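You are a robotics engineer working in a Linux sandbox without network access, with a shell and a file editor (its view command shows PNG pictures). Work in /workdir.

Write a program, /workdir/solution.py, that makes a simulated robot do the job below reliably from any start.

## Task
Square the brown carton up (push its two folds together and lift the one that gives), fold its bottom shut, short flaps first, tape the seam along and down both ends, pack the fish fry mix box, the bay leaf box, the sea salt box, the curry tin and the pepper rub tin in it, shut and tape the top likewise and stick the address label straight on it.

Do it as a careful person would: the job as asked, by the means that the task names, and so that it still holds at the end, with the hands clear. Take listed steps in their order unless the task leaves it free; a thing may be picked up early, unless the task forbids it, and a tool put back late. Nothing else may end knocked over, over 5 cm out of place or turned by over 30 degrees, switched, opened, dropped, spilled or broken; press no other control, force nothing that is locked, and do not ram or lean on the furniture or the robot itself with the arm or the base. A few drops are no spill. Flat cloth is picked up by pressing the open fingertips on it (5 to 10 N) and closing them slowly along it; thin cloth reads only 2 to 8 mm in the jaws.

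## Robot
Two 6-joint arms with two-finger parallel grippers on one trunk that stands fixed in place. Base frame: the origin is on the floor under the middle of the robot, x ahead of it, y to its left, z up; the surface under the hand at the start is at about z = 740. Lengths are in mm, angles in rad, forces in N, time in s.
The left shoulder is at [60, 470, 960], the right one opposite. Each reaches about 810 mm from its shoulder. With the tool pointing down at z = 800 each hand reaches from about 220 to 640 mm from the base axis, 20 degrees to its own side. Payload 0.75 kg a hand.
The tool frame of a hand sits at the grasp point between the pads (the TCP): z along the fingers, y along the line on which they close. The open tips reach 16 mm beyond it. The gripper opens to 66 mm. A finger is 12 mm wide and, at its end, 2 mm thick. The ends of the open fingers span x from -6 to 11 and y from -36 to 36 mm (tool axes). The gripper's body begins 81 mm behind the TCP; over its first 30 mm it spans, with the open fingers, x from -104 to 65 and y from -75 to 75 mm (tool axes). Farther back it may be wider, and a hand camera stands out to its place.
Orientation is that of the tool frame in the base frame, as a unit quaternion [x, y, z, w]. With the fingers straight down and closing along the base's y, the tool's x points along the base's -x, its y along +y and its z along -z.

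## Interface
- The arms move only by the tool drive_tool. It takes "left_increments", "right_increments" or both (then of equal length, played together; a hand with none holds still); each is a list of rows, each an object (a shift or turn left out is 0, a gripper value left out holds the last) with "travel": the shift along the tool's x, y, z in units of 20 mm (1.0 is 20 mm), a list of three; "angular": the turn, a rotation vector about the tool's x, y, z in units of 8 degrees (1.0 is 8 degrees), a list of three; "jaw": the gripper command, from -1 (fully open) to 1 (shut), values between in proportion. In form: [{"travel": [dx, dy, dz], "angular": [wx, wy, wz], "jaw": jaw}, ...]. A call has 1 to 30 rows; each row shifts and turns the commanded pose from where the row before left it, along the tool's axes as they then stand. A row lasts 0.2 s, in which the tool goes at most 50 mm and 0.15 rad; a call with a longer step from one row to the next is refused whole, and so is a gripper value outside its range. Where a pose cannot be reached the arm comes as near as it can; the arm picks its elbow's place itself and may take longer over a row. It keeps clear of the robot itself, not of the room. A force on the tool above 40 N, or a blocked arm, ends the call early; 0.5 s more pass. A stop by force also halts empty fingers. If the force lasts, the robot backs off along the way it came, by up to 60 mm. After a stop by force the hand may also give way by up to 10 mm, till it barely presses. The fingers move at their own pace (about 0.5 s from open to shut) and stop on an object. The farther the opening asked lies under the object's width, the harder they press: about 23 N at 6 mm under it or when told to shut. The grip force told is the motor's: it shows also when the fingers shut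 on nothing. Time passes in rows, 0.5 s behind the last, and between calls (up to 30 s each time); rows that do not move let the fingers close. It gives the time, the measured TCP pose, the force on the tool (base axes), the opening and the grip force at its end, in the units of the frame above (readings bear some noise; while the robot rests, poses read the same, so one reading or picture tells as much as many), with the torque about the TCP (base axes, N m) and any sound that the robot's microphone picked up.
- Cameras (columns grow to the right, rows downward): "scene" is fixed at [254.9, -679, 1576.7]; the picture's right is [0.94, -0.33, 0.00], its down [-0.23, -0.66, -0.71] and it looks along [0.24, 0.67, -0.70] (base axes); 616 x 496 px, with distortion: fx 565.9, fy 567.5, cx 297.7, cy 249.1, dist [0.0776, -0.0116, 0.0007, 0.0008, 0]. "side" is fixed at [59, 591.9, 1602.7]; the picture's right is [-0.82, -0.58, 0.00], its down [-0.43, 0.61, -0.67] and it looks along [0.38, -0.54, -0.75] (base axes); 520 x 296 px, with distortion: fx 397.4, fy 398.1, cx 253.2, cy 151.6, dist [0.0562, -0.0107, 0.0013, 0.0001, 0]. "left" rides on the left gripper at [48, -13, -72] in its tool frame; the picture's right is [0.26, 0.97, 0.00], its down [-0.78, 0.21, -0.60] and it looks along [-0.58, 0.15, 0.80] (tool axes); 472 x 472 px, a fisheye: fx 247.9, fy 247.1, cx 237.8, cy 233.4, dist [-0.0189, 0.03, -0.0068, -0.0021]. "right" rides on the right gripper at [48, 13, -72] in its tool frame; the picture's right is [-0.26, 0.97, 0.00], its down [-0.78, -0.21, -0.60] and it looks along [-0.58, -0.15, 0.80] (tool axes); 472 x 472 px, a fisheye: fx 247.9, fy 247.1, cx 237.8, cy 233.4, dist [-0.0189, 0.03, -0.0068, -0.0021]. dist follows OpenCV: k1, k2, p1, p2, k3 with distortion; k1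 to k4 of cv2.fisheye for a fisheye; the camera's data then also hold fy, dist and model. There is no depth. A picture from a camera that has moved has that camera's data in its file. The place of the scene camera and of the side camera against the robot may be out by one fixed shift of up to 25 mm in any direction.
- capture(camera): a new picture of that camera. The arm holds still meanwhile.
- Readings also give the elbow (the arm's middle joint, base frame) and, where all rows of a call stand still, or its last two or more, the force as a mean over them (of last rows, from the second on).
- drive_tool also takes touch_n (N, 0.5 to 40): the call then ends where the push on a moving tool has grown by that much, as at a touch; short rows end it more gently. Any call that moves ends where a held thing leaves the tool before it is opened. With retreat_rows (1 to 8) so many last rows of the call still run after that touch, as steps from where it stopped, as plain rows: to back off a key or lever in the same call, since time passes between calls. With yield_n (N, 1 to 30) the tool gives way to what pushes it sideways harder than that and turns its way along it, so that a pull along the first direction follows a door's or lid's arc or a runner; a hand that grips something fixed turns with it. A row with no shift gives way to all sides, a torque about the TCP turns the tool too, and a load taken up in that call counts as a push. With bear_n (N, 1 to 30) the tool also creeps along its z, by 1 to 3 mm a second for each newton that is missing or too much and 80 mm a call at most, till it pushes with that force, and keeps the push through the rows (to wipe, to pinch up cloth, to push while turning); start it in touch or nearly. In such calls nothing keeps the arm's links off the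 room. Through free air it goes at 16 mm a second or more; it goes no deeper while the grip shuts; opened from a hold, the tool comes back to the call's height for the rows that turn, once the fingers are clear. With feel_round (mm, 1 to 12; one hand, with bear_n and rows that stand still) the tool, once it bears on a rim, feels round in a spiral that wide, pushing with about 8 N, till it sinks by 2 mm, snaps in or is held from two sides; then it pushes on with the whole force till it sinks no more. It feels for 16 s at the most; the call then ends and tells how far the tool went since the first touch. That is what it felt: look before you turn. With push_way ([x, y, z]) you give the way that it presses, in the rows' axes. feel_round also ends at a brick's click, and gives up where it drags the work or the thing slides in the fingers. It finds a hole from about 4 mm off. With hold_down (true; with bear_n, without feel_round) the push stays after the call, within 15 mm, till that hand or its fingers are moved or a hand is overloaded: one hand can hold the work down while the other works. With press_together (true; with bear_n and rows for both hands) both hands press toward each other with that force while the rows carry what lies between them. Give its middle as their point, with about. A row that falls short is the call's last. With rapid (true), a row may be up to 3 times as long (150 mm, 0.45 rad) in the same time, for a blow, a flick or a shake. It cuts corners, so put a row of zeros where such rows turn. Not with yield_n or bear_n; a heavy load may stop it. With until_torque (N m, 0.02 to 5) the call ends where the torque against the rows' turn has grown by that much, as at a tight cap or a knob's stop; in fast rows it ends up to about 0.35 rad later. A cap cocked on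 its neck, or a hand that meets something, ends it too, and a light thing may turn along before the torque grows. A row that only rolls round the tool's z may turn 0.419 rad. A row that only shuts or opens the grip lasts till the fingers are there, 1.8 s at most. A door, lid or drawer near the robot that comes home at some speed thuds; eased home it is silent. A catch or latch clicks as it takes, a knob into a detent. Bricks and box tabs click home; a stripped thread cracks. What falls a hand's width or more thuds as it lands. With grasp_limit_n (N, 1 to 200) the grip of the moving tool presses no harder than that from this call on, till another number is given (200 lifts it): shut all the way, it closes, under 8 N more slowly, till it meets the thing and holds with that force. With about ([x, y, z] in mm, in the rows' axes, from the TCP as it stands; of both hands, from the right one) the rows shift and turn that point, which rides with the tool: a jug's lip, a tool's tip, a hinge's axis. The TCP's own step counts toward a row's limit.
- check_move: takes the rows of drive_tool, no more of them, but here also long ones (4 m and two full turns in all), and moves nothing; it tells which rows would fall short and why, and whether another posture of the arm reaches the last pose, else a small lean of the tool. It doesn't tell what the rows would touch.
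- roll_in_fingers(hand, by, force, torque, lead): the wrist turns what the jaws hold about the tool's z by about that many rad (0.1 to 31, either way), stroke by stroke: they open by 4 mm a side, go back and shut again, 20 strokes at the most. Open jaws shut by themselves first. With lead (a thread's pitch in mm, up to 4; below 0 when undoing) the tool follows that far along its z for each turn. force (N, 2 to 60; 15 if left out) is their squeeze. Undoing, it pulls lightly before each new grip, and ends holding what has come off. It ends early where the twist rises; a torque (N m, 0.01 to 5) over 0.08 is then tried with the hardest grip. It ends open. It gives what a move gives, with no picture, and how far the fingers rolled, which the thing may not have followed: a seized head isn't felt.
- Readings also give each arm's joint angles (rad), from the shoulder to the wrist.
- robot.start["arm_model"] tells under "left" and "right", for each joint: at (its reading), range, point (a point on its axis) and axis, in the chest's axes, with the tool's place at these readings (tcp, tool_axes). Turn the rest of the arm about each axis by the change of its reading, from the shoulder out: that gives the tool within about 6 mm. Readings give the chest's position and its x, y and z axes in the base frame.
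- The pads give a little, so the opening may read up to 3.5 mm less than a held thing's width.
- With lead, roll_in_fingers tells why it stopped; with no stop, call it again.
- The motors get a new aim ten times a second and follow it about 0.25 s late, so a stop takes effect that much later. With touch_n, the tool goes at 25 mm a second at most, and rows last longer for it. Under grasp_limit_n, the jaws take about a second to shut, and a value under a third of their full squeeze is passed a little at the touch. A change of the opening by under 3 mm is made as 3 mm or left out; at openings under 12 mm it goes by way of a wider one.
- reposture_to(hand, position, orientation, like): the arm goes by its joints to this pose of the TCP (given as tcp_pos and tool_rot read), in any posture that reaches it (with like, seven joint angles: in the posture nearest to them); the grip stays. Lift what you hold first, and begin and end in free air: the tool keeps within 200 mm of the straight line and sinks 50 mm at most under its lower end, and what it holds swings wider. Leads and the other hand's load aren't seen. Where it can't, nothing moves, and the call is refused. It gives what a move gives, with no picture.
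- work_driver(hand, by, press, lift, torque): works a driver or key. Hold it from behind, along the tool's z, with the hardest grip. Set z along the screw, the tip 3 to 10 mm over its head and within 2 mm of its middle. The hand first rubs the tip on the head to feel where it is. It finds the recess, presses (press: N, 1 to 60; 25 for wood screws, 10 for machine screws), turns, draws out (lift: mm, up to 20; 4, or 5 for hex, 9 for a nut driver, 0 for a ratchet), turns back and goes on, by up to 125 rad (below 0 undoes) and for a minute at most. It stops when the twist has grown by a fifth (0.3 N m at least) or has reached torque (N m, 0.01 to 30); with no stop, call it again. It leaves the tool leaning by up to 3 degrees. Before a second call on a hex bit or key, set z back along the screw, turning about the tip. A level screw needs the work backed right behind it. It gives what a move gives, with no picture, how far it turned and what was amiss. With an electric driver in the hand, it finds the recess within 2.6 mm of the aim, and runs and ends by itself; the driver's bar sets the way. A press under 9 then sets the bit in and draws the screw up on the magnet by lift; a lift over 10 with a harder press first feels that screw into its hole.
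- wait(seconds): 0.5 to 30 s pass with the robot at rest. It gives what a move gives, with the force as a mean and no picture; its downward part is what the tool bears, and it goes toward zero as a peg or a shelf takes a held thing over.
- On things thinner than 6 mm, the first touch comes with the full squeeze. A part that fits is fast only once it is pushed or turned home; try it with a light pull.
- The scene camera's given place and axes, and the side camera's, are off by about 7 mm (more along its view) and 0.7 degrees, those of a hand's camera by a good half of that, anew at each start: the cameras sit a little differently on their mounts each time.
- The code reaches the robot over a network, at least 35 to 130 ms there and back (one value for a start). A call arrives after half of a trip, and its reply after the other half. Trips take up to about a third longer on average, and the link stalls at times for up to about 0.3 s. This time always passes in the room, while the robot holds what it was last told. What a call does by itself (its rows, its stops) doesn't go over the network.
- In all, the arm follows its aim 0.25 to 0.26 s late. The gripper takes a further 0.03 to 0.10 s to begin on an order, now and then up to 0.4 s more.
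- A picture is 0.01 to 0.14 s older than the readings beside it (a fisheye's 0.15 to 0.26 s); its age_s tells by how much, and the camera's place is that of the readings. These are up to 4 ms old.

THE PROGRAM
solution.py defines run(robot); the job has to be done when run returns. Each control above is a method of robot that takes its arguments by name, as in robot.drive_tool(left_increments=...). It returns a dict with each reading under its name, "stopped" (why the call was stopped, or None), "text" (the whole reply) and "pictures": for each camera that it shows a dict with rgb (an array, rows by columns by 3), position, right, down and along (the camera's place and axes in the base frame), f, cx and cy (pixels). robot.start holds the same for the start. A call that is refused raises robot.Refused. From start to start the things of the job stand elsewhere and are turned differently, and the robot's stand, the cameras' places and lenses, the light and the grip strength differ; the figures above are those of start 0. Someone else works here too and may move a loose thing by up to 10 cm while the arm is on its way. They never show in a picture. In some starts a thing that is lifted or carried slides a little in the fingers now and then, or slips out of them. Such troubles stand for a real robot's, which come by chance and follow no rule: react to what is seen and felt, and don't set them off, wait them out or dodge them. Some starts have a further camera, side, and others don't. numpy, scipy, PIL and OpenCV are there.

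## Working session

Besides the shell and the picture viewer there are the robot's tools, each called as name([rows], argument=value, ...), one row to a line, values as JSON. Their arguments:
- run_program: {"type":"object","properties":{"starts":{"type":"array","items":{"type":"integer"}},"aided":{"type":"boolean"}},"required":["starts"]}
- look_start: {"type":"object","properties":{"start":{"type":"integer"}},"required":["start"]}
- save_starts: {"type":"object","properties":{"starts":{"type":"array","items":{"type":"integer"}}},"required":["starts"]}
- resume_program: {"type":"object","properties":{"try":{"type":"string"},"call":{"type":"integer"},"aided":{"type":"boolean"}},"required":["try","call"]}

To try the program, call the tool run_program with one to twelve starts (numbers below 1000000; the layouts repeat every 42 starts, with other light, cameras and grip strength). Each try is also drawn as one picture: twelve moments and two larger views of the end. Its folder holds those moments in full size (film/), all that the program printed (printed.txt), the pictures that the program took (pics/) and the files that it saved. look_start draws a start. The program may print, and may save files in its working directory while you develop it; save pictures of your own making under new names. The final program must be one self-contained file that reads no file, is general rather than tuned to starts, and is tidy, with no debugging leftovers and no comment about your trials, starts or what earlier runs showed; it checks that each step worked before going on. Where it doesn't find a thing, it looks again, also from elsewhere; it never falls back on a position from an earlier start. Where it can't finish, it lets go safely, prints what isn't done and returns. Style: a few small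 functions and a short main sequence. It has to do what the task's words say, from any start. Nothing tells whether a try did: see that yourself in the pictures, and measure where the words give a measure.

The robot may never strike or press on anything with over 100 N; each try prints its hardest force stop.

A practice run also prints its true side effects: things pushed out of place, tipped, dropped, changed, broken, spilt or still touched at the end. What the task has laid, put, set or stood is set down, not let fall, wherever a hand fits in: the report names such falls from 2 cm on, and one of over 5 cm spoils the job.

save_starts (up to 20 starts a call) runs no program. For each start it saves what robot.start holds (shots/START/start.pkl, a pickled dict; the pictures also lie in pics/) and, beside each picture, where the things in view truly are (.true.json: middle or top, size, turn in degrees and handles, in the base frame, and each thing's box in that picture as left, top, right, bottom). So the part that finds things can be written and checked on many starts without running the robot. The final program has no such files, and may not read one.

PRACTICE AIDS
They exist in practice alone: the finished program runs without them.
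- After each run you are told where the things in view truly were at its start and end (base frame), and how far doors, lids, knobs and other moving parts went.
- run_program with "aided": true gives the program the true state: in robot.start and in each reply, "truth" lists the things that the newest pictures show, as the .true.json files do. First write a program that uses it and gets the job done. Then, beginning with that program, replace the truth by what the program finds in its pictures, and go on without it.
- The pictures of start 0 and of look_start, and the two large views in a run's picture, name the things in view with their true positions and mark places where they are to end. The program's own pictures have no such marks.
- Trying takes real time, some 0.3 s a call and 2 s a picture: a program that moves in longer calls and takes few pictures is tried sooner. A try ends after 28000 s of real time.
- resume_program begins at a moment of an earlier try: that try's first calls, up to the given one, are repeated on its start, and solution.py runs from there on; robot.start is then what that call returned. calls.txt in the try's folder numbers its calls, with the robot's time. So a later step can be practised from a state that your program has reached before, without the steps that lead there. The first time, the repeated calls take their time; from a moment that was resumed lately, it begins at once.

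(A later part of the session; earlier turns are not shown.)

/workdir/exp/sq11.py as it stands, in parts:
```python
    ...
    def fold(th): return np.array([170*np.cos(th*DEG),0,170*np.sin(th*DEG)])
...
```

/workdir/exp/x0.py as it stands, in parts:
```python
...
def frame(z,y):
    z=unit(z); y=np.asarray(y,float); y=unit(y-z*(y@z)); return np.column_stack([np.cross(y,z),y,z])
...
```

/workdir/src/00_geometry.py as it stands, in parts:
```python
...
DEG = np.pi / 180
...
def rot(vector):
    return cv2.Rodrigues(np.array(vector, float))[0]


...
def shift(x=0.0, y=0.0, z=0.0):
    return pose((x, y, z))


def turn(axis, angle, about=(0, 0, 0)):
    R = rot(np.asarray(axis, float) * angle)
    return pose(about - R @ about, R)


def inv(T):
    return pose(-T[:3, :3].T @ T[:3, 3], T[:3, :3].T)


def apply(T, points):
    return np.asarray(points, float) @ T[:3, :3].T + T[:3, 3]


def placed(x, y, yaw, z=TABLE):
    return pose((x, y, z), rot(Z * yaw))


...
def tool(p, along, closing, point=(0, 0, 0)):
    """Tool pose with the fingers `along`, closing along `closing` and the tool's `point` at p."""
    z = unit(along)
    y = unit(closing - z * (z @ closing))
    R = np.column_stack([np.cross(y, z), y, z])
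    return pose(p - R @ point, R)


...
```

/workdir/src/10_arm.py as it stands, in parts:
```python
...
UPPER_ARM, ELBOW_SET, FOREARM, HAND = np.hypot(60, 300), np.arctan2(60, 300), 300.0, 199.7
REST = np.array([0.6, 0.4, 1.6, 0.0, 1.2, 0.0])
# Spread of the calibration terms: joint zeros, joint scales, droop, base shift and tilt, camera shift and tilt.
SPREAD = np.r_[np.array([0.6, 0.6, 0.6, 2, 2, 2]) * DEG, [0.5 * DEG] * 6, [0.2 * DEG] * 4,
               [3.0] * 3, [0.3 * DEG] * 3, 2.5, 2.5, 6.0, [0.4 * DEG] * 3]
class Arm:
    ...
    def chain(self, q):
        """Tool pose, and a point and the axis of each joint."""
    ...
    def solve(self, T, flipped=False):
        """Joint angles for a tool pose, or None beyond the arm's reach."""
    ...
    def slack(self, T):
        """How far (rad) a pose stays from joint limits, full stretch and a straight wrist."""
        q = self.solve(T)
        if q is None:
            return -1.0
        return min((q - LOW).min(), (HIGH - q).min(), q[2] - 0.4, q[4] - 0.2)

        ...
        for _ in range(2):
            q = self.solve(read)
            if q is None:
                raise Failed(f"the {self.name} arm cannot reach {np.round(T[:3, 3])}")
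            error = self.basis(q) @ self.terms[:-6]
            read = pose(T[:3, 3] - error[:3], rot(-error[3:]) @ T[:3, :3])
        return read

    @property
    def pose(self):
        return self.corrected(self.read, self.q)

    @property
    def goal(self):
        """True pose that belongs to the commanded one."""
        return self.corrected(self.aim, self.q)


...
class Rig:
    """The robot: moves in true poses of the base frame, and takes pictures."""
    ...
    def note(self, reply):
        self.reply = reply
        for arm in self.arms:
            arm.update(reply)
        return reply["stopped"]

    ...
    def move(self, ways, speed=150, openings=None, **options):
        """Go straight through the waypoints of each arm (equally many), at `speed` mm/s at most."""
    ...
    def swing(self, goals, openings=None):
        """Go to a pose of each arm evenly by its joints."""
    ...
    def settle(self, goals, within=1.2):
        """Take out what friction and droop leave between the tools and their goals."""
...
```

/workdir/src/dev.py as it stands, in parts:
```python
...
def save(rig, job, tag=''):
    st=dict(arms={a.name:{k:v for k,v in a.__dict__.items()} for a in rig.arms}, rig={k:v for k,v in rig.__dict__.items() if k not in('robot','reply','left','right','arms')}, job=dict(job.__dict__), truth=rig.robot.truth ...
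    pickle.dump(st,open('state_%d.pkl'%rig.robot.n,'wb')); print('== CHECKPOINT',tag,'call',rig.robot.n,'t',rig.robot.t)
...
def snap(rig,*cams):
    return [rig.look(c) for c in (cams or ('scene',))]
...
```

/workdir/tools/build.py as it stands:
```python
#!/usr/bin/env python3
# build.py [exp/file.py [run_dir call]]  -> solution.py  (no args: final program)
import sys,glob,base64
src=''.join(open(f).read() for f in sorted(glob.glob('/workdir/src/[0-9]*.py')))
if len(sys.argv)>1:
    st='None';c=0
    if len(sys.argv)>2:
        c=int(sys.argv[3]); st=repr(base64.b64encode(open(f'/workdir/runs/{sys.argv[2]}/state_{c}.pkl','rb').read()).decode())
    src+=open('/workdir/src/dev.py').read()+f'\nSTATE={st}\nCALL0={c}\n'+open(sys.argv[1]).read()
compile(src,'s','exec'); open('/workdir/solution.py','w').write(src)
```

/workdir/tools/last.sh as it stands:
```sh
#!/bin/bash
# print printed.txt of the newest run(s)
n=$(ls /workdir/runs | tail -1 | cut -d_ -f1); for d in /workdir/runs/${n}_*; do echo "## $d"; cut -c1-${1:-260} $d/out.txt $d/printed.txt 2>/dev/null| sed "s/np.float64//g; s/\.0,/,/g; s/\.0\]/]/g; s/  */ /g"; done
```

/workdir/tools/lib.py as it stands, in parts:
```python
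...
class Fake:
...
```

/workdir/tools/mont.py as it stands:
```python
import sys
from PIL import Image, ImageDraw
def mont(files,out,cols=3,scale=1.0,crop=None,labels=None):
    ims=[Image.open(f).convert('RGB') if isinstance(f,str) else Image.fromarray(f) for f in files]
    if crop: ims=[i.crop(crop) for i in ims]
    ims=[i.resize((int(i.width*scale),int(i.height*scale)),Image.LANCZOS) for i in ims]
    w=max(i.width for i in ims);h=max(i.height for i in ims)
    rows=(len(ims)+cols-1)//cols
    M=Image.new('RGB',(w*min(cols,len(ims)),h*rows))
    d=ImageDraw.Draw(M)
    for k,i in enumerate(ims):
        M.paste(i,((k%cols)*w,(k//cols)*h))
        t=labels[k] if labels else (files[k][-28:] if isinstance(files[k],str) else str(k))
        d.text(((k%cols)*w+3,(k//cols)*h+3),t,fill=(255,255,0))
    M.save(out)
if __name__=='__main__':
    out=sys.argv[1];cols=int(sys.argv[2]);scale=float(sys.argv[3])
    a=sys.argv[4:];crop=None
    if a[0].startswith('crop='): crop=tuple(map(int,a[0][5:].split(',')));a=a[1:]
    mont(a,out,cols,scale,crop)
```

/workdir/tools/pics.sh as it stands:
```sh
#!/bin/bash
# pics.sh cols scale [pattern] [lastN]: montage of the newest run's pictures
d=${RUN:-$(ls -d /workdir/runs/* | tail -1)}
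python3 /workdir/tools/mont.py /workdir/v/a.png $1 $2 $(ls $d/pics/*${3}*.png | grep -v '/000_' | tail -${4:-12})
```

```bash
cd /workdir && python3 - <<'E'
import re
s=open('src/10_arm.py').read()
s=s.replace('''REST = np.array([0.6, 0.4, 1.6, 0.0, 1.2, 0.0])
''','''REST = np.array([0.6, 0.4, 1.6, 0.0, 1.2, 0.0])
STIFFNESS = np.array([72, 130, 200, 41, 60, 20]) * 1000.0
''')
s=s.replace('''    @property
    def pose(self):''','''    def pressing(self, T, force):
        """Goal at which the soft joints make the tool, held back at T, push with `force`."""
        q = self.solve(T)
        if q is None:
            return T
        _, points, axes = self.chain(q)
        J = np.cross(axes, T[:3, 3] - points)
        bend = J @ force / STIFFNESS
        return pose(T[:3, 3] + bend @ J, rot(bend @ axes) @ T[:3, :3])

    @property
    def pose(self):''',1)
open('src/10_arm.py','w').write(s)
E
cat > src/40_square.py <<'E'


# ---------------------------------------------------------------- squaring the carton up

LONG, SHORT = 240.0, 170.0
SQUEEZE, WALL_YIELD = 18.0, 750.0


def diagonal(opening):
    """Distance between the two folds when the walls stand open by this angle."""
    return np.hypot(LONG + SHORT * np.cos(opening), SHORT * np.sin(opening))


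def fold_tip(arm):
    """Edge of the outer fingertip, which pushes on a fold."""
    return np.array([4.0, -33.0 * arm.side, 16.0])


def at_fold(frame, arm, a, z, lean):
    """Open hand, leaning outward, with its outer fingertip at (a, 0, z) of a frame."""
    s, c = arm.side * np.sin(lean), np.cos(lean)
    return frame @ tool(np.array([a, 0, z]), (s, 0, -c), np.array([c, 0, s]), fold_tip(arm))


def between_folds(rig, frame, opening, leans, force=None):
    """Goals that hold the carton open by its folds, which lie on the frame's x axis."""
    span = diagonal(opening)
    if force is None:
        force = min(SQUEEZE, WALL_YIELD * span / (LONG * SHORT * np.sin(opening)))
    return {arm: arm.pressing(at_fold(frame, arm, -arm.side * (span / 2 + 1), 0, lean * DEG),
                              frame[:3, 0] * arm.side * force) for arm, lean in zip(rig.arms, leans)}


def fold_span(rig):
    left, right = (apply(arm.pose, fold_tip(arm)) for arm in rig.arms)
    return np.linalg.norm(left - right)
E
python3 - <<'E'
exec(open('/workdir/tools/lib.py').read())
rig=Rig(Fake(27))
for cx,cy,yaw in((395,-130,-90),(380,-130,-65),(480,-150,-90),(480,-30,-110),(380,0,-90),(430,-180,-90)):
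    F=placed(cx,cy,yaw*DEG); print(cx,cy,yaw)
    F2=placed(cx,cy,-90*DEG)
    st=[(F@shift(z=6),2,(18,18)),(F2@shift(z=95),35,(45,45)),(F2@shift(z=170),70,(75,75)),(F2@shift(z=225),100,(90,90))]
    st+=[(F2@shift(z=225)@turn(X,-r*DEG),102,(90,90)) for r in(45,90)]
    st+=[(F2@turn(Z,y*DEG)@shift(z=139)@turn(X,-90*DEG),110,l) for y,l in((0,(90,90)),(35,(80,125)),(55,(80,125)))]
    for D,th,le in st:
        g=between_folds(rig,D,th*DEG,le)
        print('  ',th,le,[(round(a.slack(T),2),None if a.solve(T) is None else (a.solve(T)/DEG).round().astype(int).tolist()) for a,T in g.items()])
E
```

```text
395 -130 -90
   2 (18, 18) [(np.float64(0.49), [52, 42, 82, 21, 40, -145]), (np.float64(0.1), [21, 24, 121, 35, 34, 169])]
   35 (45, 45) [(np.float64(0.05), [43, 28, 99, 64, 38, 172]), (np.float64(0.57), [6, 14, 124, 59, 58, 142])]
   70 (75, 75) [(np.float64(0.66), [37, 26, 107, 104, 55, 137]), (np.float64(0.77), [-3, 17, 124, 77, 82, 129])]
   100 (90, 90) [(np.float64(0.74), [38, 27, 104, 117, 63, 132]), (np.float64(0.61), [-1, 16, 125, 89, 91, 129])]
   102 (90, 90) [(np.float64(-0.07), [37, 31, 99, 115, 64, 179]), (np.float64(-0.01), [0, 21, 119, 89, 91, 175])]
   102 (90, 90) [(np.float64(0.6), [36, 35, 96, 115, 65, -137]), (np.float64(0.58), [0, 25, 116, 89, 91, -142])]
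   110 (90, 90) [(np.float64(0.39), [37, 48, 93, 119, 69, -147]), (np.float64(0.36), [2, 40, 115, 90, 90, -154])]
   110 (80, 125) [(np.float64(-0.01), [55, 38, 117, 169, 67, -176]), (np.float64(0.41), [5, 47, 97, 92, 88, -143])]
   110 (80, 125) [(np.float64(0.14), [72, 40, 114, -149, 67, 167]), (np.float64(0.13), [10, 63, 61, 83, 100, -123])]
380 -130 -65
   2 (18, 18) [(np.float64(0.23), [61, 34, 96, 3, 25, -96]), (np.float64(0.34), [22, 36, 99, 27, 52, 155])]
   35 (45, 45) [(np.float64(0.07), [44, 26, 102, 66, 36, 171]), (np.float64(0.59), [6, 12, 127, 60, 57, 141])]
   70 (75, 75) [(np.float64(0.7), [38, 24, 110, 106, 54, 135]), (np.float64(0.77), [-4, 15, 128, 77, 82, 128])]
   100 (90, 90) [(np.float64(0.77), [39, 26, 107, 118, 63, 130]), (np.float64(0.61), [-1, 14, 128, 88, 91, 128])]
   102 (90, 90) [(np.float64(-0.03), [38, 30, 102, 116, 64, 177]), (np.float64(0.02), [0, 19, 123, 89, 91, 174])]
   102 (90, 90) [(np.float64(0.62), [37, 34, 100, 116, 65, -140]), (np.float64(0.55), [0, 24, 120, 89, 91, -144])]
   110 (90, 90) [(np.float64(0.41), [38, 47, 96, 121, 69, -149]), (np.float64(0.32), [2, 38, 118, 90, 90, -156])]
   110 (80, 125) [(np.float64(-0.03), [57, 38, 119, 172, 68, -177]), (np.float64(0.44), [5, 45, 101, 92, 88, -146])]
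   110 (80, 125) [(np.float64(0.15), [75, 39, 115, -147, 68, 166]), (np.float64(0.18), [10, 60, 67, 83, 100, -127])]
480 -150 -90
   2 (18, 18) [(np.float64(0.23), [48, 57, 52, 19, 56, -145]), (np.float64(0.05), [17, 33, 102, 29, 44, 172])]
   35 (45, 45) [(np.float64(-0.02), [39, 41, 75, 54, 47, -176]), (np.float64(0.45), [3, 26, 103, 54, 64, 149])]
   70 (75, 75) [(np.float64(0.42), [33, 38, 84, 94, 56, 151]), (np.float64(0.64), [-5, 28, 103, 75, 85, 138])]
   100 (90, 90) [(np.float64(0.53), [35, 40, 81, 108, 62, 145]), (np.float64(0.57), [-3, 28, 104, 87, 93, 138])]
   102 (90, 90) [(np.float64(0.14), [33, 44, 73, 106, 62, -167]), (np.float64(0.01), [-2, 32, 97, 88, 93, -175])]
   102 (90, 90) [(np.float64(0.37), [33, 49, 70, 106, 63, -122]), (np.float64(0.58), [-2, 37, 94, 88, 93, -131])]
   110 (90, 90) [(np.float64(0.17), [34, 60, 65, 110, 65, -130]), (np.float64(0.38), [-1, 48, 93, 88, 91, -141])]
   110 (80, 125) [(np.float64(0.12), [47, 45, 100, 159, 57, -168]), (np.float64(0.2), [3, 58, 70, 90, 90, -128])]
   110 (80, 125) [(np.float64(0.12), [62, 44, 101, -158, 58, 168]), (-1.0, None)]
480 -30 -110
   2 (18, 18) [(np.float64(-0.05), [37, 60, 48, 23, 69, -178]), (np.float64(0.26), [36, 29, 107, 25, 26, -147])]
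   35 (45, 45) [(np.float64(0.16), [27, 31, 93, 59, 51, 166]), (np.float64(0.27), [20, 28, 99, 59, 55, 159])]
   70 (75, 75) [(np.float64(0.55), [20, 31, 99, 89, 67, 143]), (np.float64(0.59), [12, 29, 102, 85, 73, 141])]
   100 (90, 90) [(np.float64(0.61), [21, 31, 97, 103, 75, 140]), (np.float64(0.63), [14, 29, 102, 98, 81, 139])]
   102 (90, 90) [(np.float64(0.04), [21, 36, 90, 101, 75, -173]), (np.float64(0.02), [13, 33, 95, 97, 81, -174])]
   102 (90, 90) [(np.float64(0.52), [20, 40, 87, 101, 75, -129]), (np.float64(0.56), [13, 38, 92, 97, 81, -130])]
   110 (90, 90) [(np.float64(0.32), [21, 52, 84, 104, 76, -138]), (np.float64(0.36), [14, 50, 89, 100, 82, -140])]
   110 (80, 125) [(np.float64(0.13), [34, 38, 119, 147, 71, -168]), (np.float64(0.16), [16, 61, 64, 97, 79, -125])]
   110 (80, 125) [(np.float64(-0.04), [53, 36, 126, -171, 72, 177]), (-1.0, None)]
380 0 -90
   2 (18, 18) [(np.float64(0.14), [40, 29, 110, 30, 31, -167]), (np.float64(0.14), [40, 29, 110, 30, 31, -167])]
   35 (45, 45) [(np.float64(0.39), [28, 16, 120, 69, 45, 153]), (np.float64(0.39), [28, 16, 120, 69, 45, 153])]
   70 (75, 75) [(np.float64(0.77), [19, 16, 124, 94, 68, 131]), (np.float64(0.77), [19, 16, 124, 94, 68, 131])]
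   100 (90, 90) [(np.float64(0.82), [22, 17, 123, 106, 77, 128]), (np.float64(0.82), [22, 17, 123, 106, 77, 128])]
   102 (90, 90) [(np.float64(0.01), [21, 21, 118, 105, 77, 174]), (np.float64(0.01), [21, 21, 118, 105, 77, 174])]
   102 (90, 90) [(np.float64(0.56), [20, 26, 115, 105, 78, -143]), (np.float64(0.56), [20, 26, 115, 105, 78, -143])]
   110 (90, 90) [(np.float64(0.36), [22, 40, 112, 108, 81, -154]), (np.float64(0.36), [22, 40, 112, 108, 81, -154])]
   110 (80, 125) [(np.float64(-0.04), [40, 32, 140, 155, 84, -177]), (np.float64(0.39), [22, 48, 93, 105, 78, -143])]
   110 (80, 125) [(np.float64(-0.05), [67, 32, 141, -157, 85, 178]), (np.float64(0.05), [24, 67, 51, 90, 89, -118])]
430 -180 -90
   2 (18, 18) [(np.float64(0.29), [53, 53, 59, 18, 51, -140]), (np.float64(0.19), [13, 27, 116, 32, 39, 164])]
   35 (45, 45) [(np.float64(-0.01), [45, 37, 82, 56, 40, -176]), (np.float64(0.58), [-2, 20, 116, 54, 64, 142])]
   70 (75, 75) [(np.float64(0.51), [39, 34, 91, 100, 51, 146]), (np.float64(0.67), [-10, 22, 115, 71, 88, 132])]
   100 (90, 90) [(np.float64(0.59), [41, 36, 88, 115, 59, 139]), (np.float64(0.52), [-8, 22, 115, 83, 96, 133])]
   102 (90, 90) [(np.float64(0.03), [39, 40, 82, 112, 59, -173]), (np.float64(-0.08), [-7, 26, 110, 84, 96, 179])]
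   102 (90, 90) [(np.float64(0.45), [38, 44, 79, 112, 60, -129]), (np.float64(0.53), [-7, 30, 107, 84, 96, -137])]
   110 (90, 90) [(np.float64(0.25), [39, 56, 74, 117, 62, -137]), (np.float64(0.46), [-5, 43, 105, 84, 94, -149])]
   110 (80, 125) [(np.float64(0.03), [55, 44, 102, 168, 57, -173]), (np.float64(0.33), [-1, 51, 87, 87, 92, -137])]
   110 (80, 125) [(np.float64(0.21), [70, 45, 99, -149, 59, 163]), (np.float64(-0.0), [5, 70, 45, 82, 106, -115])]
```

```bash
cd /workdir && python3 - <<'E'
s=open('src/40_square.py').read()
s=s.replace("return np.array([4.0, -33.0 * arm.side, 16.0])","return np.array([4.0, 33.0 * arm.side, 16.0])").replace("np.array([c, 0, s]), fold_tip","-np.array([c, 0, s]), fold_tip")
open('src/40_square.py','w').write(s)
E
cat > exp/sq18.py <<'E'
def experiment(rig,job):
    L,R=rig.arms; F0=job.flat; F=F0@shift(y=-35)
    def tip(a): return apply(inv(F)@a.pose,fold_tip(a))
    def show(t=''):
        T=rig.robot.now; c=T.get('brown carton',{}); d=fold_span(rig)-2
        print(rig.robot.n,t,tip(L),tip(R),'D %.1f th %.1f'%(d,np.arccos(np.clip((d*d-240**2-170**2)/2/240/170,-1,1))/DEG),T.get('brown carton left wall',{}).get('now'),c.get('centre'),c.get('yaw'),c.get('tilt'))
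    ends={L:(-120,3.5),R:(290,9.5)}; lean=18*DEG
    at=lambda arm,out,z:at_fold(F,arm,ends[arm][0]-arm.side*out,z,lean)
    rig.swing({a:at(a,9,100) for a in rig.arms},openings={L:66,R:66})
    rig.move({a:at(a,9,20) for a in rig.arms})
    floor={}
    for a in rig.arms:
        rig.move({a:at(a,9,-15)},speed=20,touch_n=8); floor[a]=tip(a)[2]-0.7
    show('touch')
    g={a:at(a,4,floor[a]+ends[a][1]) for a in rig.arms}; rig.move(g,speed=40); rig.settle(g,0.7); show('at')
    g={a:at(a,-1,floor[a]+ends[a][1]) for a in rig.arms}
    rig.move({a:a.pressing(T,F[:3,0]*a.side*SQUEEZE) for a,T in g.items()},speed=40); show('squeezed')
    def go(states,speed=100):
        ways={L:[],R:[]}
        for z,psi,th,leans,roll,yaw in states:
            D=F@shift(85,0,z)@turn(Z,yaw*DEG)@turn(X,-roll*DEG)@turn(Y,-psi*DEG)
            for a,T in between_folds(rig,D,th*DEG,leans).items(): ways[a].append(T)
        print('   slack',[round(float(min(a.slack(T) for T in ways[a])),2) for a in rig.arms])
        rig.move(ways,speed=speed); show(str(states[-1]))
    go([(19,4,7,(17,22),0,0)],40); go([(42,5.6,18,(26,28),0,0)],50)
    go([(95,0,35,(45,45),0,0)]); go([(215,0,45,(90,90),0,0)]); snap(rig,'scene'); save(rig,job,'air')
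    go([(215,0,45+r/18,(90,90),r,0) for r in (15,30,45,60,75,90)]); snap(rig,'scene')
    go([(185,0,70,(85,95),90,10),(180,0,90,(82,105),90,20)]); go([(180,0,110,(80,115),90,25)]); snap(rig,'scene')
    D=F@shift(85,0,170)@turn(Z,25*DEG)@turn(X,-90*DEG)
    rig.move(between_folds(rig,D,110*DEG,(80,115)),speed=30); show('down')
    rig.move(between_folds(rig,D,72*DEG,(80,115),0),speed=50); show('free')
    rig.note(rig.robot.wait(seconds=10)); show(); snap(rig,'scene')
E
python3 tools/build.py exp/sq18.py 006_start27 39
```

```text
(no output)
```

resume_program(try="006_start27", call=39, aided=true)

```text
start 27: the program ran to its end; ended at 96 s after 24 calls; force stops 0; side effects: none; picture: runs/034_start27/film.png
truly, at the start (base frame, mm): brown carton middle [395.0, -45.0, 742.0], turned -90.0 degrees; fish fry mix box middle [375.0, 275.0, 772.0], turned 135.0 degrees; brown carton inside top [350.0, -45.0, 828.0], turned -90.0 degrees; bay leaf box middle [482.0, 306.0, 767.0], turned 135.0 degrees; sea salt box middle [483.0, 446.0, 769.0], turned 135.0 degrees; curry tin middle [412.0, 383.0, 772.0], turned 132.0 degrees; pepper rub tin middle [554.0, 368.0, 772.0], turned 132.0 degrees; address label middle [639.0, -430.0, 815.0], turned -90.0 degrees; brown carton front bottom flap middle [301.0, -45.0, 742.0], turned to 0.0 degrees (shut 90.0, open 0.0); brown carton left bottom flap middle [305.0, -10.0, 749.0], turned to 0.0 degrees (shut 90.0, open 0.0); brown carton left wall middle [395.0, -10.0, 749.0], turned to 2.0 degrees (shut 90.0, open 0.0); brown carton back bottom flap middle [301.0, -215.0, 752.0], turned to 0.0 degrees (shut 90.0, open 0.0); brown carton back wall middle [395.0, -215.0, 752.0], turned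 to 178.0 degrees (shut 90.0, open 0.0); seasoning board middle [445.0, 339.0, 746.0], turned 132.0 degrees; brown carton left top flap middle [485.0, -10.0, 749.0], turned to 0.0 degrees (shut 90.0, open 0.0); brown carton front top flap middle [489.0, -45.0, 742.0], turned to 0.0 degrees (shut 90.0, open 0.0)
truly, at the end (base frame, mm): brown carton middle [327.0, -65.0, 868.0], turned -75.0 degrees; fish fry mix box middle [375.0, 275.0, 772.0], turned 135.0 degrees; brown carton inside top [370.0, -54.0, 781.0], turned -75.0 degrees; bay leaf box middle [482.0, 306.0, 767.0], turned 135.0 degrees; sea salt box middle [483.0, 446.0, 769.0], turned 135.0 degrees; curry tin middle [412.0, 383.0, 772.0], turned 132.0 degrees; pepper rub tin middle [554.0, 368.0, 772.0], turned 132.0 degrees; address label middle [639.0, -430.0, 815.0], turned -90.0 degrees; brown carton left wall middle [311.0, -5.0, 803.0], turned to 45.9 degrees (shut 90.0, open 0.0); brown carton right bottom flap middle [462.0, -215.0, 806.0], turned to 1.0 degrees (shut 90.0, open 0.0); brown carton left bottom flap middle [397.0, 18.0, 804.0], turned to 0.8 degrees (shut 90.0, open 0.0); brown carton front bottom flap middle [418.0, -40.0, 867.0], turned to 1.4 degrees (shut 90.0, open 0.0); brown carton right wall middle [375.0, -239.0, 806.0], turned to 45.9 degrees (shut 90.0, open 0.0); brown carton left top flap middle [224.0, -30.0, 804.0], turned to 0.7 degrees (shut 90.0, open 0.0); brown carton front top flap middle [237.0, -90.0, 867.0], turned to 1.0 degrees (shut 90.0, open 0.0); brown carton right top flap middle [288.0, -264.0, 806.0], turned to -0.7 degrees (shut 90.0, open 0.0)
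truly, parts that move: brown carton front bottom flap turns from 90 (shut) to 0 (open) degrees: 0 at the start, 0 to 2.2 on the way, 1.4 at the end; brown carton left bottom flap turns from 90 (shut) to 0 (open) degrees: 0 at the start, 0 to 0.9 on the way, 0.8 at the end; brown carton left wall turns from 90 (shut) to 0 (open) degrees: 2 at the start, 2 to 114.4 on the way, 45.9 at the end; brown carton back bottom flap turns from 90 (shut) to 0 (open) degrees: 0 at the start, 0 to 2 on the way, 1.1 at the end; brown carton back wall turns from 90 (shut) to 0 (open) degrees: 178 at the start, 65.6 to 178 on the way, 65.6 at the end; brown carton left top flap turns from 90 (shut) to 0 (open) degrees: 0 at the start, -1.4 to 1.6 on the way, 0.7 at the end; brown carton front top flap turns from 90 (shut) to 0 (open) degrees: 0 at the start, 0 to 1 on the way, 1 at the end; brown carton back top flap turns from 90 (shut) to 0 (open) degrees: 0 at the start, 0 to 0 on the way, 0 at the end
```

```bash
cd /workdir && tools/last.sh | grep -v STOPPED; tools/pics.sh 2 1 scene 4
```

```text
## /workdir/runs/034_start27
43 touch [-132. 5. 1.5] [294.4 4.8 -0.4] D 424.5 th 0.0 2.0 [395, -45, 742] -90.0 0
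48 at [-124.7 2.4 4.9] [293.6 -0.4 8.8] D 416.3 th 0.0 2.0 [395, -45, 742] -90.0 0
49 squeezed [-120.1 3.1 7.8] [290.5 -2. 8.5] D 408.6 th 9.7 2.6 [397, -46, 743] -90.0 1
 slack [0.38, 0.41]
50 (19, 4, 7, (17, 22), 0, 0) [-117.5 5. 4.7] [291. -5.8 27.6] D 407.3 th 13.4 8.4 [397, -49, 742] -91.0 0
 slack [0.32, 0.5]
51 (42, 5.6, 18, (26, 28), 0, 0) [-116.3 0.7 16.1] [284.4 -4.5 57.9] D 400.9 th 24.6 21.8 [395, -49, 747] -91.0 3
 slack [0.41, 0.78]
52 (95, 0, 35, (45, 45), 0, 0) [-96.6 -11.3 96.1] [266.2 -1.9 98.6] D 360.9 th 57.6 57.1 [387, -59, 788] -88.0 22
 slack [0.85, 0.5]
53 (215, 0, 45, (90, 90), 0, 0) [-93.5 -14.3 214.4] [264.2 -8.1 214.1] D 355.8 th 60.6 61.6 [318, -64, 889] -113.0 74
== CHECKPOINT air call 54 t 75.0
 slack [0.7, 0.51]
55 (215, 0, 50, (90, 90), 90, 0) [-94.3 -10. 220.1] [264.7 -4.2 217. ] D 357.1 th 59.8 60.1 [304, -55, 940] -107.0 139
 slack [0.51, 0.52]
57 (180, 0, 90, (82, 105), 90, 20) [-53.1 -49. 184.6] [219.5 43.4 179.9] D 285.8 th 93.4 93.3 [304, -92, 974] -87.0 144
 slack [0.38, 0.6]
58 (180, 0, 110, (80, 115), 90, 25) [-27.9 -48.5 187.3] [189.7 44.8 173.5] D 235.2 th 112.5 113.8 [316, -107, 988] -82.0 140
60 down [-26.4 -48.5 179.8] [189.4 46.4 172.9] D 233.8 th 113.0 114.4 [320, -106, 986] -77.0 138
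61 free [-64.9 -72.2 166.6] [233.6 69.2 172. ] D 328.4 th 74.9 45.9 [327, -65, 868] -75.0 180
62 [-65.9 -72.3 167.5] [234.2 70.1 172. ] D 330.2 th 74.0 45.9 [327, -65, 868] -75.0 180
== CHECKPOINT end call 63 t 95.7
```

View /workdir/v/a.png

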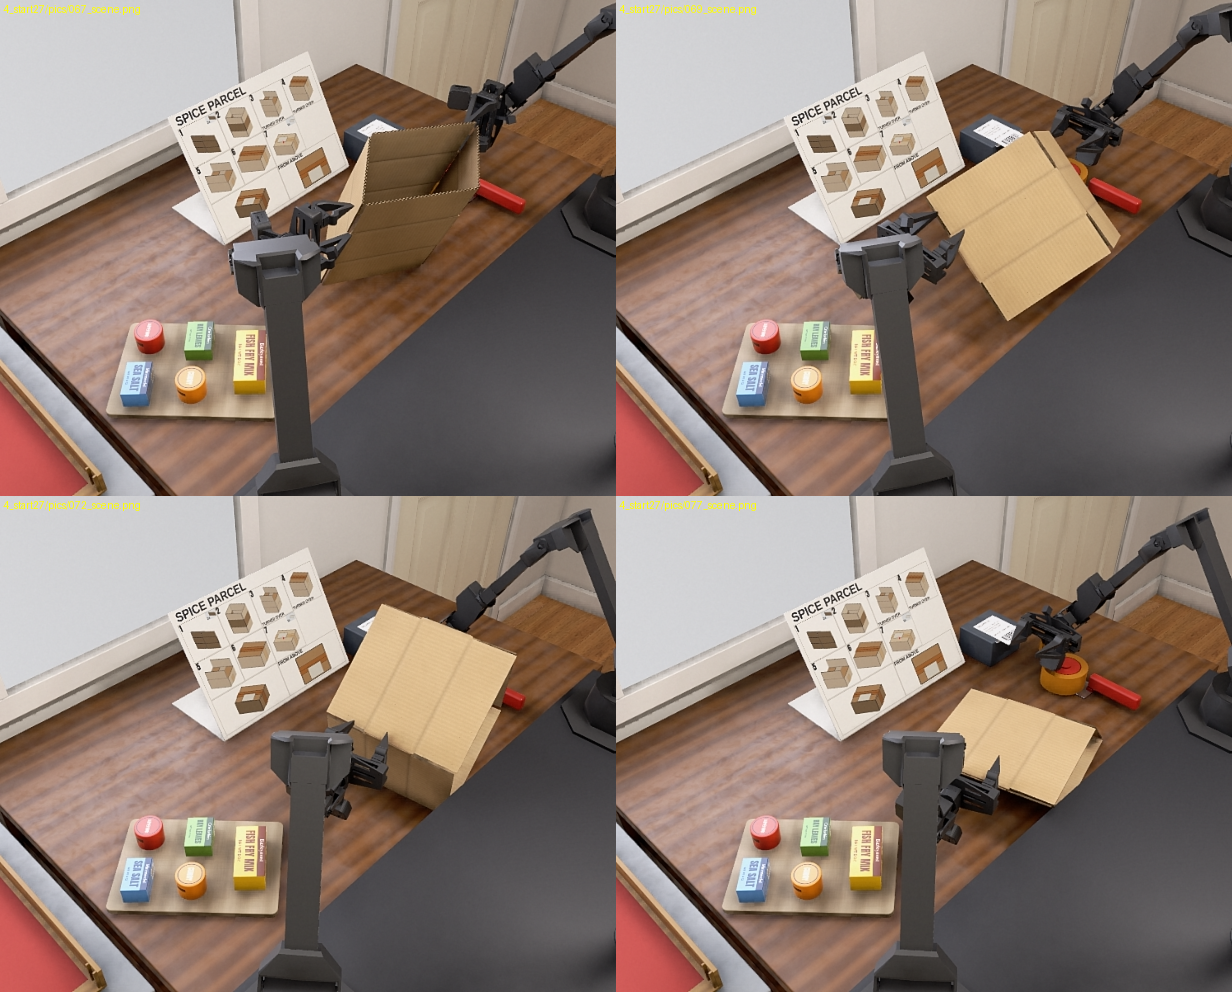

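```bash
cd /workdir && sed -i 's/SQUEEZE, WALL_YIELD = 18.0, 750.0/SQUEEZE, WALL_YIELD = 16.0, 220.0/' src/40_square.py && python3 - <<'E'
s=open('exp/sq18.py').read()
s=s[:s.index("    go([(19,4")].replace('y=-35','y=-6')
s+='''    go([(19,4,7,(17,22),0,0)],40); go([(42,5.6,20,(26,28),0,0)],50)
    go([(95,0,36,(45,45),0,0)]); go([(215,0,38,(90,90),0,0)]); save(rig,job,'air')
    go([(215,0,40+r/18,(90,90),r,0) for r in (15,30,45,60,75,90)]); snap(rig,'scene')
    go([(150,0,50,(90,90),90,0)]); save(rig,job,'up')
    def at2(z,th,f=None,t=''):
        rig.move(between_folds(rig,F@shift(85,0,z)@turn(X,-90*DEG),th*DEG,(90,90),f),speed=60); show(t)
    for top in (60,90,114,135):
        at2(146,top); at2(140,top); 
        if top==90: rig.note(rig.robot.wait(seconds=30)); show('held')
        at2(140,max(top-70,10),0,'free')
    rig.note(rig.robot.wait(seconds=10)); show(); snap(rig,'scene')
'''
open('exp/sq19.py','w').write(s)
E
python3 tools/build.py exp/sq19.py 006_start27 39
```

```text
(no output)
```

resume_program(try="006_start27", call=39, aided=true)

```text
start 27: the program ran to its end; ended at 145 s after 32 calls; force stops 12, the hardest at 48 N; side effects: parcel gun is still touched; picture: runs/035_start27/film.png
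truly, at the start (base frame, mm): brown carton middle [395.0, -45.0, 742.0], turned -90.0 degrees; fish fry mix box middle [375.0, 275.0, 772.0], turned 135.0 degrees; brown carton inside top [350.0, -45.0, 828.0], turned -90.0 degrees; bay leaf box middle [482.0, 306.0, 767.0], turned 135.0 degrees; sea salt box middle [483.0, 446.0, 769.0], turned 135.0 degrees; curry tin middle [412.0, 383.0, 772.0], turned 132.0 degrees; pepper rub tin middle [554.0, 368.0, 772.0], turned 132.0 degrees; address label middle [639.0, -430.0, 815.0], turned -90.0 degrees; brown carton front bottom flap middle [301.0, -45.0, 742.0], turned to 0.0 degrees (shut 90.0, open 0.0); brown carton left bottom flap middle [305.0, -10.0, 749.0], turned to 0.0 degrees (shut 90.0, open 0.0); brown carton left wall middle [395.0, -10.0, 749.0], turned to 2.0 degrees (shut 90.0, open 0.0); brown carton back bottom flap middle [301.0, -215.0, 752.0], turned to 0.0 degrees (shut 90.0, open 0.0); brown carton back wall middle [395.0, -215.0, 752.0], turned to 178.0 degrees (shut 90.0, open 0.0); seasoning board middle [445.0, 339.0, 746.0], turned 132.0 degrees; brown carton left top flap middle [485.0, -10.0, 749.0], turned to 0.0 degrees (shut 90.0, open 0.0); brown carton front top flap middle [489.0, -45.0, 742.0], turned to 0.0 degrees (shut 90.0, open 0.0)
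truly, at the end (base frame, mm): brown carton middle [404.0, -45.0, 876.0], turned -100.0 degrees; fish fry mix box middle [375.0, 275.0, 772.0], turned 135.0 degrees; brown carton inside top [490.0, -59.0, 921.0], turned -100.0 degrees; bay leaf box middle [482.0, 306.0, 767.0], turned 135.0 degrees; sea salt box middle [483.0, 446.0, 769.0], turned 135.0 degrees; curry tin middle [412.0, 383.0, 772.0], turned 132.0 degrees; pepper rub tin middle [554.0, 368.0, 772.0], turned 132.0 degrees; address label middle [639.0, -430.0, 815.0], turned -90.0 degrees; brown carton left wall middle [455.0, -7.0, 876.0], turned to 27.6 degrees (shut 90.0, open 0.0); brown carton right wall middle [410.0, -245.0, 876.0], turned to 27.6 degrees (shut 90.0, open 0.0); brown carton right bottom flap middle [410.0, -245.0, 966.0], turned to 0.0 degrees (shut 90.0, open 0.0); brown carton back wall middle [460.0, -207.0, 876.0], turned to 152.4 degrees (shut 90.0, open 0.0); brown carton left top flap middle [455.0, -7.0, 787.0], turned to -1.0 degrees (shut 90.0, open 0.0); brown carton left bottom flap middle [455.0, -7.0, 966.0], turned to -1.2 degrees (shut 90.0, open 0.0); brown carton back bottom flap middle [460.0, -207.0, 970.0], turned to -0.1 degrees (shut 90.0, open 0.0); brown carton front top flap middle [405.0, -45.0, 783.0], turned to 1.0 degrees (shut 90.0, open 0.0)
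truly, parts that move: brown carton front bottom flap turns from 90 (shut) to 0 (open) degrees: 0 at the start, -2.9 to 0 on the way, -1 at the end; brown carton left bottom flap turns from 90 (shut) to 0 (open) degrees: 0 at the start, -2.9 to 0 on the way, -1.2 at the end; brown carton left wall turns from 90 (shut) to 0 (open) degrees: 2 at the start, 2 to 50.9 on the way, 27.6 at the end; brown carton back bottom flap turns from 90 (shut) to 0 (open) degrees: 0 at the start, -0.1 to 0 on the way, -0.1 at the end; brown carton back wall turns from 90 (shut) to 0 (open) degrees: 178 at the start, 129.1 to 178 on the way, 152.4 at the end; brown carton left top flap turns from 90 (shut) to 0 (open) degrees: 0 at the start, -1 to 0 on the way, -1 at the end; brown carton front top flap turns from 90 (shut) to 0 (open) degrees: 0 at the start, 0 to 1.1 on the way, 1 at the end; brown carton back top flap turns from 90 (shut) to 0 (open) degrees: 0 at the start, 0 to 3.1 on the way, 2.6 at the end
```

```bash
cd /workdir && tools/last.sh | grep -v 'STOPPED\|slack'; tools/pics.sh 2 0.8 scene 2
```

```text
## /workdir/runs/035_start27
43 touch [-129.8 7. 1.6] [294.8 5.7 -0.3] D 422.6 th 0.0 2.0 [395, -45, 742] -90.0 0
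48 at [-123.7 0.6 4.8] [293.1 -0.4 8.5] D 414.7 th 0.0 2.0 [395, -45, 742] -90.0 0
49 squeezed [-117.3 2.7 8.2] [293. -1.8 8.9] D 408.4 th 10.2 2.9 [398, -48, 743] -90.0 1
50 (19, 4, 7, (17, 22), 0, 0) [-115.3 4.8 4.7] [293.2 -5. 28.3] D 407.3 th 13.4 8.8 [398, -51, 742] -91.0 0
51 (42, 5.6, 20, (26, 28), 0, 0) [-115.2 -1.8 15.3] [286.5 -6.3 57.3] D 401.9 th 23.1 21.3 [394, -50, 747] -91.0 3
52 (95, 0, 36, (45, 45), 0, 0) [-108.3 -1.5 89.2] [279.3 -0.4 94.6] D 385.6 th 40.3 39.6 [395, -54, 795] -90.0 15
53 (215, 0, 38, (90, 90), 0, 0) [-108.2 -4.3 210.5] [276.1 -4.6 214.5] D 382.3 th 43.0 44.0 [391, -53, 912] -90.0 17
== CHECKPOINT air call 53 t 74.8
54 (215, 0, 45, (90, 90), 90, 0) [-104.4 -6.2 216.6] [275.6 -1.5 216.3] D 378.0 th 46.3 46.0 [344, -59, 904] -109.0 85
56 (150, 0, 50, (90, 90), 90, 0) [-98.7 6.6 194.2] [275.4 2.4 175.2] D 372.6 th 50.1 49.6 [348, -59, 887] -110.0 92
== CHECKPOINT up call 56 t 81.1
57 [-97. 15.2 194. ] [275.1 7.6 173.3] D 370.8 th 51.3 50.9 [353, -60, 888] -111.0 93
58 [-97.1 16.4 194. ] [275.9 8.3 172.7] D 371.7 th 50.7 50.2 [354, -61, 888] -111.0 94
59 free [-116.8 21.1 189.8] [279.8 4.5 173.4] D 395.3 th 31.3 38.4 [368, -48, 897] -106.0 94
60 [-71.8 22.4 193. ] [252.4 20.4 171.6] D 322.9 th 77.4 34.8 [388, -93, 882] -97.0 94
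61 [-71.4 23. 193.3] [252.6 19.9 171.7] D 322.7 th 77.5 34.5 [390, -94, 882] -97.0 94
62 held [-71.5 23.3 194.2] [252.5 20.4 171.7] D 322.8 th 77.5 31.6 [392, -93, 879] -97.0 92
63 free [-110.8 6.5 153.3] [268.5 6.4 173.6] D 377.8 th 46.4 28.3 [388, -67, 876] -102.0 90
64 [-30.5 1.9 157. ] [216.5 21.6 170.7] D 246.2 th 108.5 27.0 [398, -53, 876] -98.0 90
65 [-30.6 1.9 151.2] [216.4 21.7 171.6] D 246.6 th 108.4 26.8 [398, -53, 876] -97.0 90
66 free [-94.5 -2.3 139.3] [256.9 7.6 173.8] D 351.2 th 63.2 26.8 [398, -53, 876] -97.0 90
67 [-24.8 18.2 143.8] [203.9 23. 172. ] D 228.5 th 114.8 33.1 [406, -50, 885] -102.0 95
68 [-23.1 22.5 144.6] [203.8 25.5 172.5] D 226.7 th 115.5 34.8 [409, -52, 887] -103.0 97
69 free [-79.7 0.6 138.7] [242. 8.3 174. ] D 321.7 th 78.0 27.6 [404, -45, 876] -100.0 90
70 [-78.3 0.7 138.7] [241. 8.4 173.9] D 319.3 th 79.1 27.6 [404, -45, 876] -100.0 90
== CHECKPOINT end call 71 t 145.2
```

View /workdir/v/a.png

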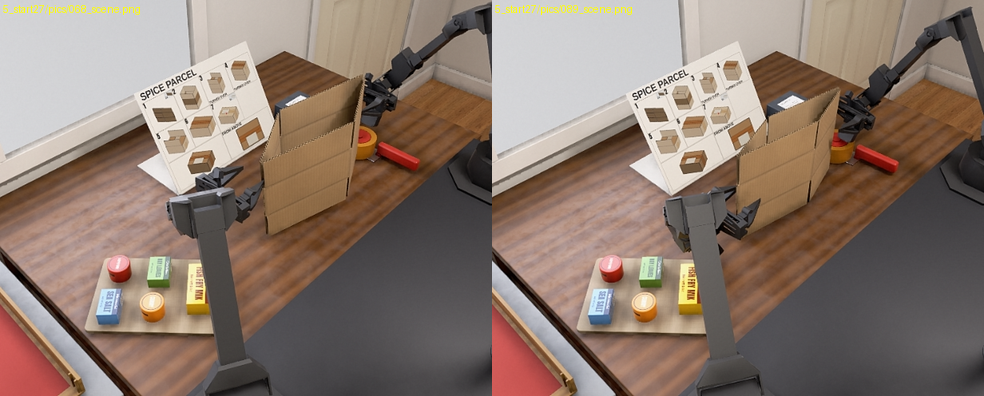

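```bash
cd /workdir && python3 - <<'E'
s=open('src/40_square.py').read()
s=s.replace('''def between_folds(rig, frame, opening, leans, force=None):''','''def between_folds(rig, frame, opening, leans, raised=0.0, force=None):''')
s=s.replace('''    return {arm: arm.pressing(at_fold(frame, arm, -arm.side * (span / 2 + 1), 0, lean * DEG),
                              frame[:3, 0] * arm.side * force) for arm, lean in zip(rig.arms, leans)}''','''    return {arm: arm.pressing(at_fold(frame, arm, -arm.side * (span / 2 + 1), 0, lean * DEG)
                              @ turn(Y, -raised * DEG, fold_tip(arm) + 7 * X), frame[:3, 0] * arm.side * force)
            for arm, lean in zip(rig.arms, leans)}''')
open('src/40_square.py','w').write(s)
s=open('exp/sq19.py').read()
a=s[:s.index("    ends={")]; b=s[s.index("    def go("):s.index("    go([(19,4")]
s=a+b+'''    go([(215,0,40+r/18,(90,90),r,0) for r in (15,30,45,60,75,90)])
    def at2(z,th,f=None,t='',e=25):
        rig.move(between_folds(rig,F@shift(85,0,z)@turn(X,-90*DEG),th*DEG,(90,90),e,f),speed=60); show(t)
    at2(200,46); at2(147,50); save(rig,job,'up')
    for top,low in ((60,20),(90,40),(114,55),(135,70)):
        at2(147,top); at2(141,top); 
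        if top==90: rig.note(rig.robot.wait(seconds=30)); show('held')
        for th in np.linspace(top,low,4)[1:]: at2(141,th,0,'  rel')
    rig.note(rig.robot.wait(seconds=10)); show(); snap(rig,'scene')
'''
open('exp/sq20.py','w').write(s)
E
python3 tools/build.py exp/sq20.py 035_start27 53
```

```text
(no output)
```

resume_program(try="035_start27", call=53, aided=true)

```text
start 27: the program ran to its end; ended at 147 s after 26 calls; force stops 0; side effects: none; picture: runs/036_start27/film.png
truly, at the start (base frame, mm): brown carton middle [395.0, -45.0, 742.0], turned -90.0 degrees; fish fry mix box middle [375.0, 275.0, 772.0], turned 135.0 degrees; brown carton inside top [350.0, -45.0, 828.0], turned -90.0 degrees; bay leaf box middle [482.0, 306.0, 767.0], turned 135.0 degrees; sea salt box middle [483.0, 446.0, 769.0], turned 135.0 degrees; curry tin middle [412.0, 383.0, 772.0], turned 132.0 degrees; pepper rub tin middle [554.0, 368.0, 772.0], turned 132.0 degrees; address label middle [639.0, -430.0, 815.0], turned -90.0 degrees; brown carton front bottom flap middle [301.0, -45.0, 742.0], turned to 0.0 degrees (shut 90.0, open 0.0); brown carton left bottom flap middle [305.0, -10.0, 749.0], turned to 0.0 degrees (shut 90.0, open 0.0); brown carton left wall middle [395.0, -10.0, 749.0], turned to 2.0 degrees (shut 90.0, open 0.0); brown carton back bottom flap middle [301.0, -215.0, 752.0], turned to 0.0 degrees (shut 90.0, open 0.0); brown carton back wall middle [395.0, -215.0, 752.0], turned to 178.0 degrees (shut 90.0, open 0.0); seasoning board middle [445.0, 339.0, 746.0], turned 132.0 degrees; brown carton left top flap middle [485.0, -10.0, 749.0], turned to 0.0 degrees (shut 90.0, open 0.0); brown carton front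 top flap middle [489.0, -45.0, 742.0], turned to 0.0 degrees (shut 90.0, open 0.0)
truly, at the end (base frame, mm): brown carton middle [357.0, -103.0, 876.0], turned -120.0 degrees; fish fry mix box middle [375.0, 275.0, 772.0], turned 135.0 degrees; brown carton inside top [432.0, -146.0, 921.0], turned -120.0 degrees; bay leaf box middle [482.0, 306.0, 767.0], turned 135.0 degrees; sea salt box middle [483.0, 446.0, 769.0], turned 135.0 degrees; curry tin middle [412.0, 383.0, 772.0], turned 132.0 degrees; pepper rub tin middle [554.0, 368.0, 772.0], turned 132.0 degrees; address label middle [639.0, -430.0, 815.0], turned -90.0 degrees; brown carton back wall middle [348.0, -274.0, 876.0], turned to 154.4 degrees (shut 90.0, open 0.0); brown carton back bottom flap middle [348.0, -274.0, 970.0], turned to 0.0 degrees (shut 90.0, open 0.0); brown carton right wall middle [291.0, -293.0, 876.0], turned to 25.6 degrees (shut 90.0, open 0.0); brown carton back top flap middle [348.0, -274.0, 783.0], turned to 0.4 degrees (shut 90.0, open 0.0); brown carton left wall middle [414.0, -85.0, 876.0], turned to 25.6 degrees (shut 90.0, open 0.0); brown carton right bottom flap middle [291.0, -293.0, 966.0], turned to -0.0 degrees (shut 90.0, open 0.0); brown carton left bottom flap middle [414.0, -85.0, 966.0], turned to -0.9 degrees (shut 90.0, open 0.0); brown carton right top flap middle [290.0, -293.0, 787.0], turned to -1.3 degrees (shut 90.0, open 0.0)
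truly, parts that move: brown carton front bottom flap turns from 90 (shut) to 0 (open) degrees: 0 at the start, -1.1 to 0 on the way, -1.1 at the end; brown carton left bottom flap turns from 90 (shut) to 0 (open) degrees: 0 at the start, -2.6 to 0 on the way, -0.9 at the end; brown carton left wall turns from 90 (shut) to 0 (open) degrees: 2 at the start, 2 to 57.4 on the way, 25.6 at the end; brown carton back bottom flap turns from 90 (shut) to 0 (open) degrees: 0 at the start, 0 to 0 on the way, 0 at the end; brown carton back wall turns from 90 (shut) to 0 (open) degrees: 178 at the start, 122.6 to 178 on the way, 154.4 at the end; brown carton left top flap turns from 90 (shut) to 0 (open) degrees: 0 at the start, -1.4 to 0 on the way, -1.3 at the end; brown carton front top flap turns from 90 (shut) to 0 (open) degrees: 0 at the start, 0 to 0.5 on the way, 0.1 at the end; brown carton back top flap turns from 90 (shut) to 0 (open) degrees: 0 at the start, 0 to 7.4 on the way, 0.4 at the end
```

```bash
cd /workdir && tools/last.sh | grep -v 'slack'
```

```text
## /workdir/runs/036_start27
54 (215, 0, 45, (90, 90), 90, 0) [-104.9 -5.8 216.1] [275.7 -1.7 216.4] D 378.6 th 45.8 45.2 [344, -58, 908] -108.0 86
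55 [-107.2 -3.8 197.6] [277.6 -2.4 196.8] D 382.8 th 42.6 43.7 [346, -57, 889] -108.0 88
56 [-95.5 2.9 188.6] [276.3 1.9 155.4] D 371.3 th 51.0 52.3 [343, -61, 881] -111.0 92
== CHECKPOINT up call 56 t 82.8
57 [-93. 7.2 188.5] [275.1 4. 153.4] D 367.8 th 53.3 54.6 [345, -63, 880] -112.0 92
58 [-89.2 6.2 188.8] [273.6 4.5 148.3] D 363.1 th 56.3 57.4 [342, -65, 878] -113.0 91
59 rel [-97. 12.3 187.8] [276. 0.8 145.2] D 373.7 th 49.4 52.3 [349, -60, 883] -113.0 93
60 rel [-106.9 17.3 186.3] [283. -0.1 144.3] D 390.5 th 36.1 40.4 [356, -53, 889] -110.0 96
61 rel [-113.6 18.9 185.1] [288.5 -1.2 144. ] D 402.7 th 22.0 39.4 [357, -48, 893] -110.0 95
62 [-68.9 17.4 187.6] [235. -1.2 146.6] D 305.2 th 85.3 38.2 [351, -85, 878] -115.0 91
63 [-67.9 18.7 187.2] [234.3 0.6 146.4] D 303.5 th 86.1 38.4 [352, -85, 878] -115.0 91
64 held [-66.6 19.7 187. ] [233.2 -1.4 144.8] D 301.5 th 86.9 39.4 [351, -86, 878] -116.0 92
65 rel [-76.7 16.7 187.3] [251. -0.5 144.3] D 328.9 th 74.6 36.3 [343, -76, 884] -116.0 95
66 rel [-98.4 0.1 139. ] [267. -2.2 143.6] D 363.5 th 56.0 28.9 [341, -86, 876] -113.0 90
67 rel [-110.7 -0.7 135.3] [278.4 -3. 143.5] D 387.2 th 39.0 28.9 [341, -86, 876] -113.0 90
68 [-35.7 -4.3 150. ] [203.6 -2.7 143.5] D 237.4 th 111.7 28.9 [346, -102, 876] -115.0 90
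69 [-35.1 -3.2 146.3] [203.3 -0.8 143.5] D 236.4 th 112.0 28.7 [346, -102, 876] -116.0 90
70 rel [-60.2 -0.1 134.8] [228.8 -0.5 143.2] D 287.2 th 92.8 28.6 [347, -102, 876] -116.0 90
71 rel [-82.2 -0.3 135.5] [250.8 -1. 143.3] D 331.1 th 73.5 28.6 [347, -102, 876] -116.0 90
72 rel [-100.3 0.1 136.6] [268.4 -2.3 143.2] D 366.7 th 54.0 28.6 [347, -102, 876] -116.0 90
73 [ -4.9 -2.4 150.3] [174.9 -4.4 143.7] D 177.9 th 132.2 25.8 [356, -103, 876] -119.0 90
74 [ -4. -1.8 146.1] [173.8 -3.5 144.2] D 175.9 th 132.9 25.6 [357, -103, 876] -120.0 90
75 rel [-34.8 -0.6 134.5] [203.3 0.6 144. ] D 236.4 th 112.1 25.6 [357, -103, 876] -120.0 90
76 rel [-62.1 -1.9 134.6] [230.9 1.1 143.1] D 291.1 th 91.2 25.6 [357, -103, 876] -120.0 90
77 rel [-86.1 -2.3 136.6] [255.2 -0.6 143.2] D 339.4 th 69.4 25.6 [357, -103, 876] -120.0 90
78 [-87.1 -2.5 137.8] [255.5 -0.6 143. ] D 340.7 th 68.7 25.6 [357, -103, 876] -120.0 90
== CHECKPOINT end call 79 t 146.9
```

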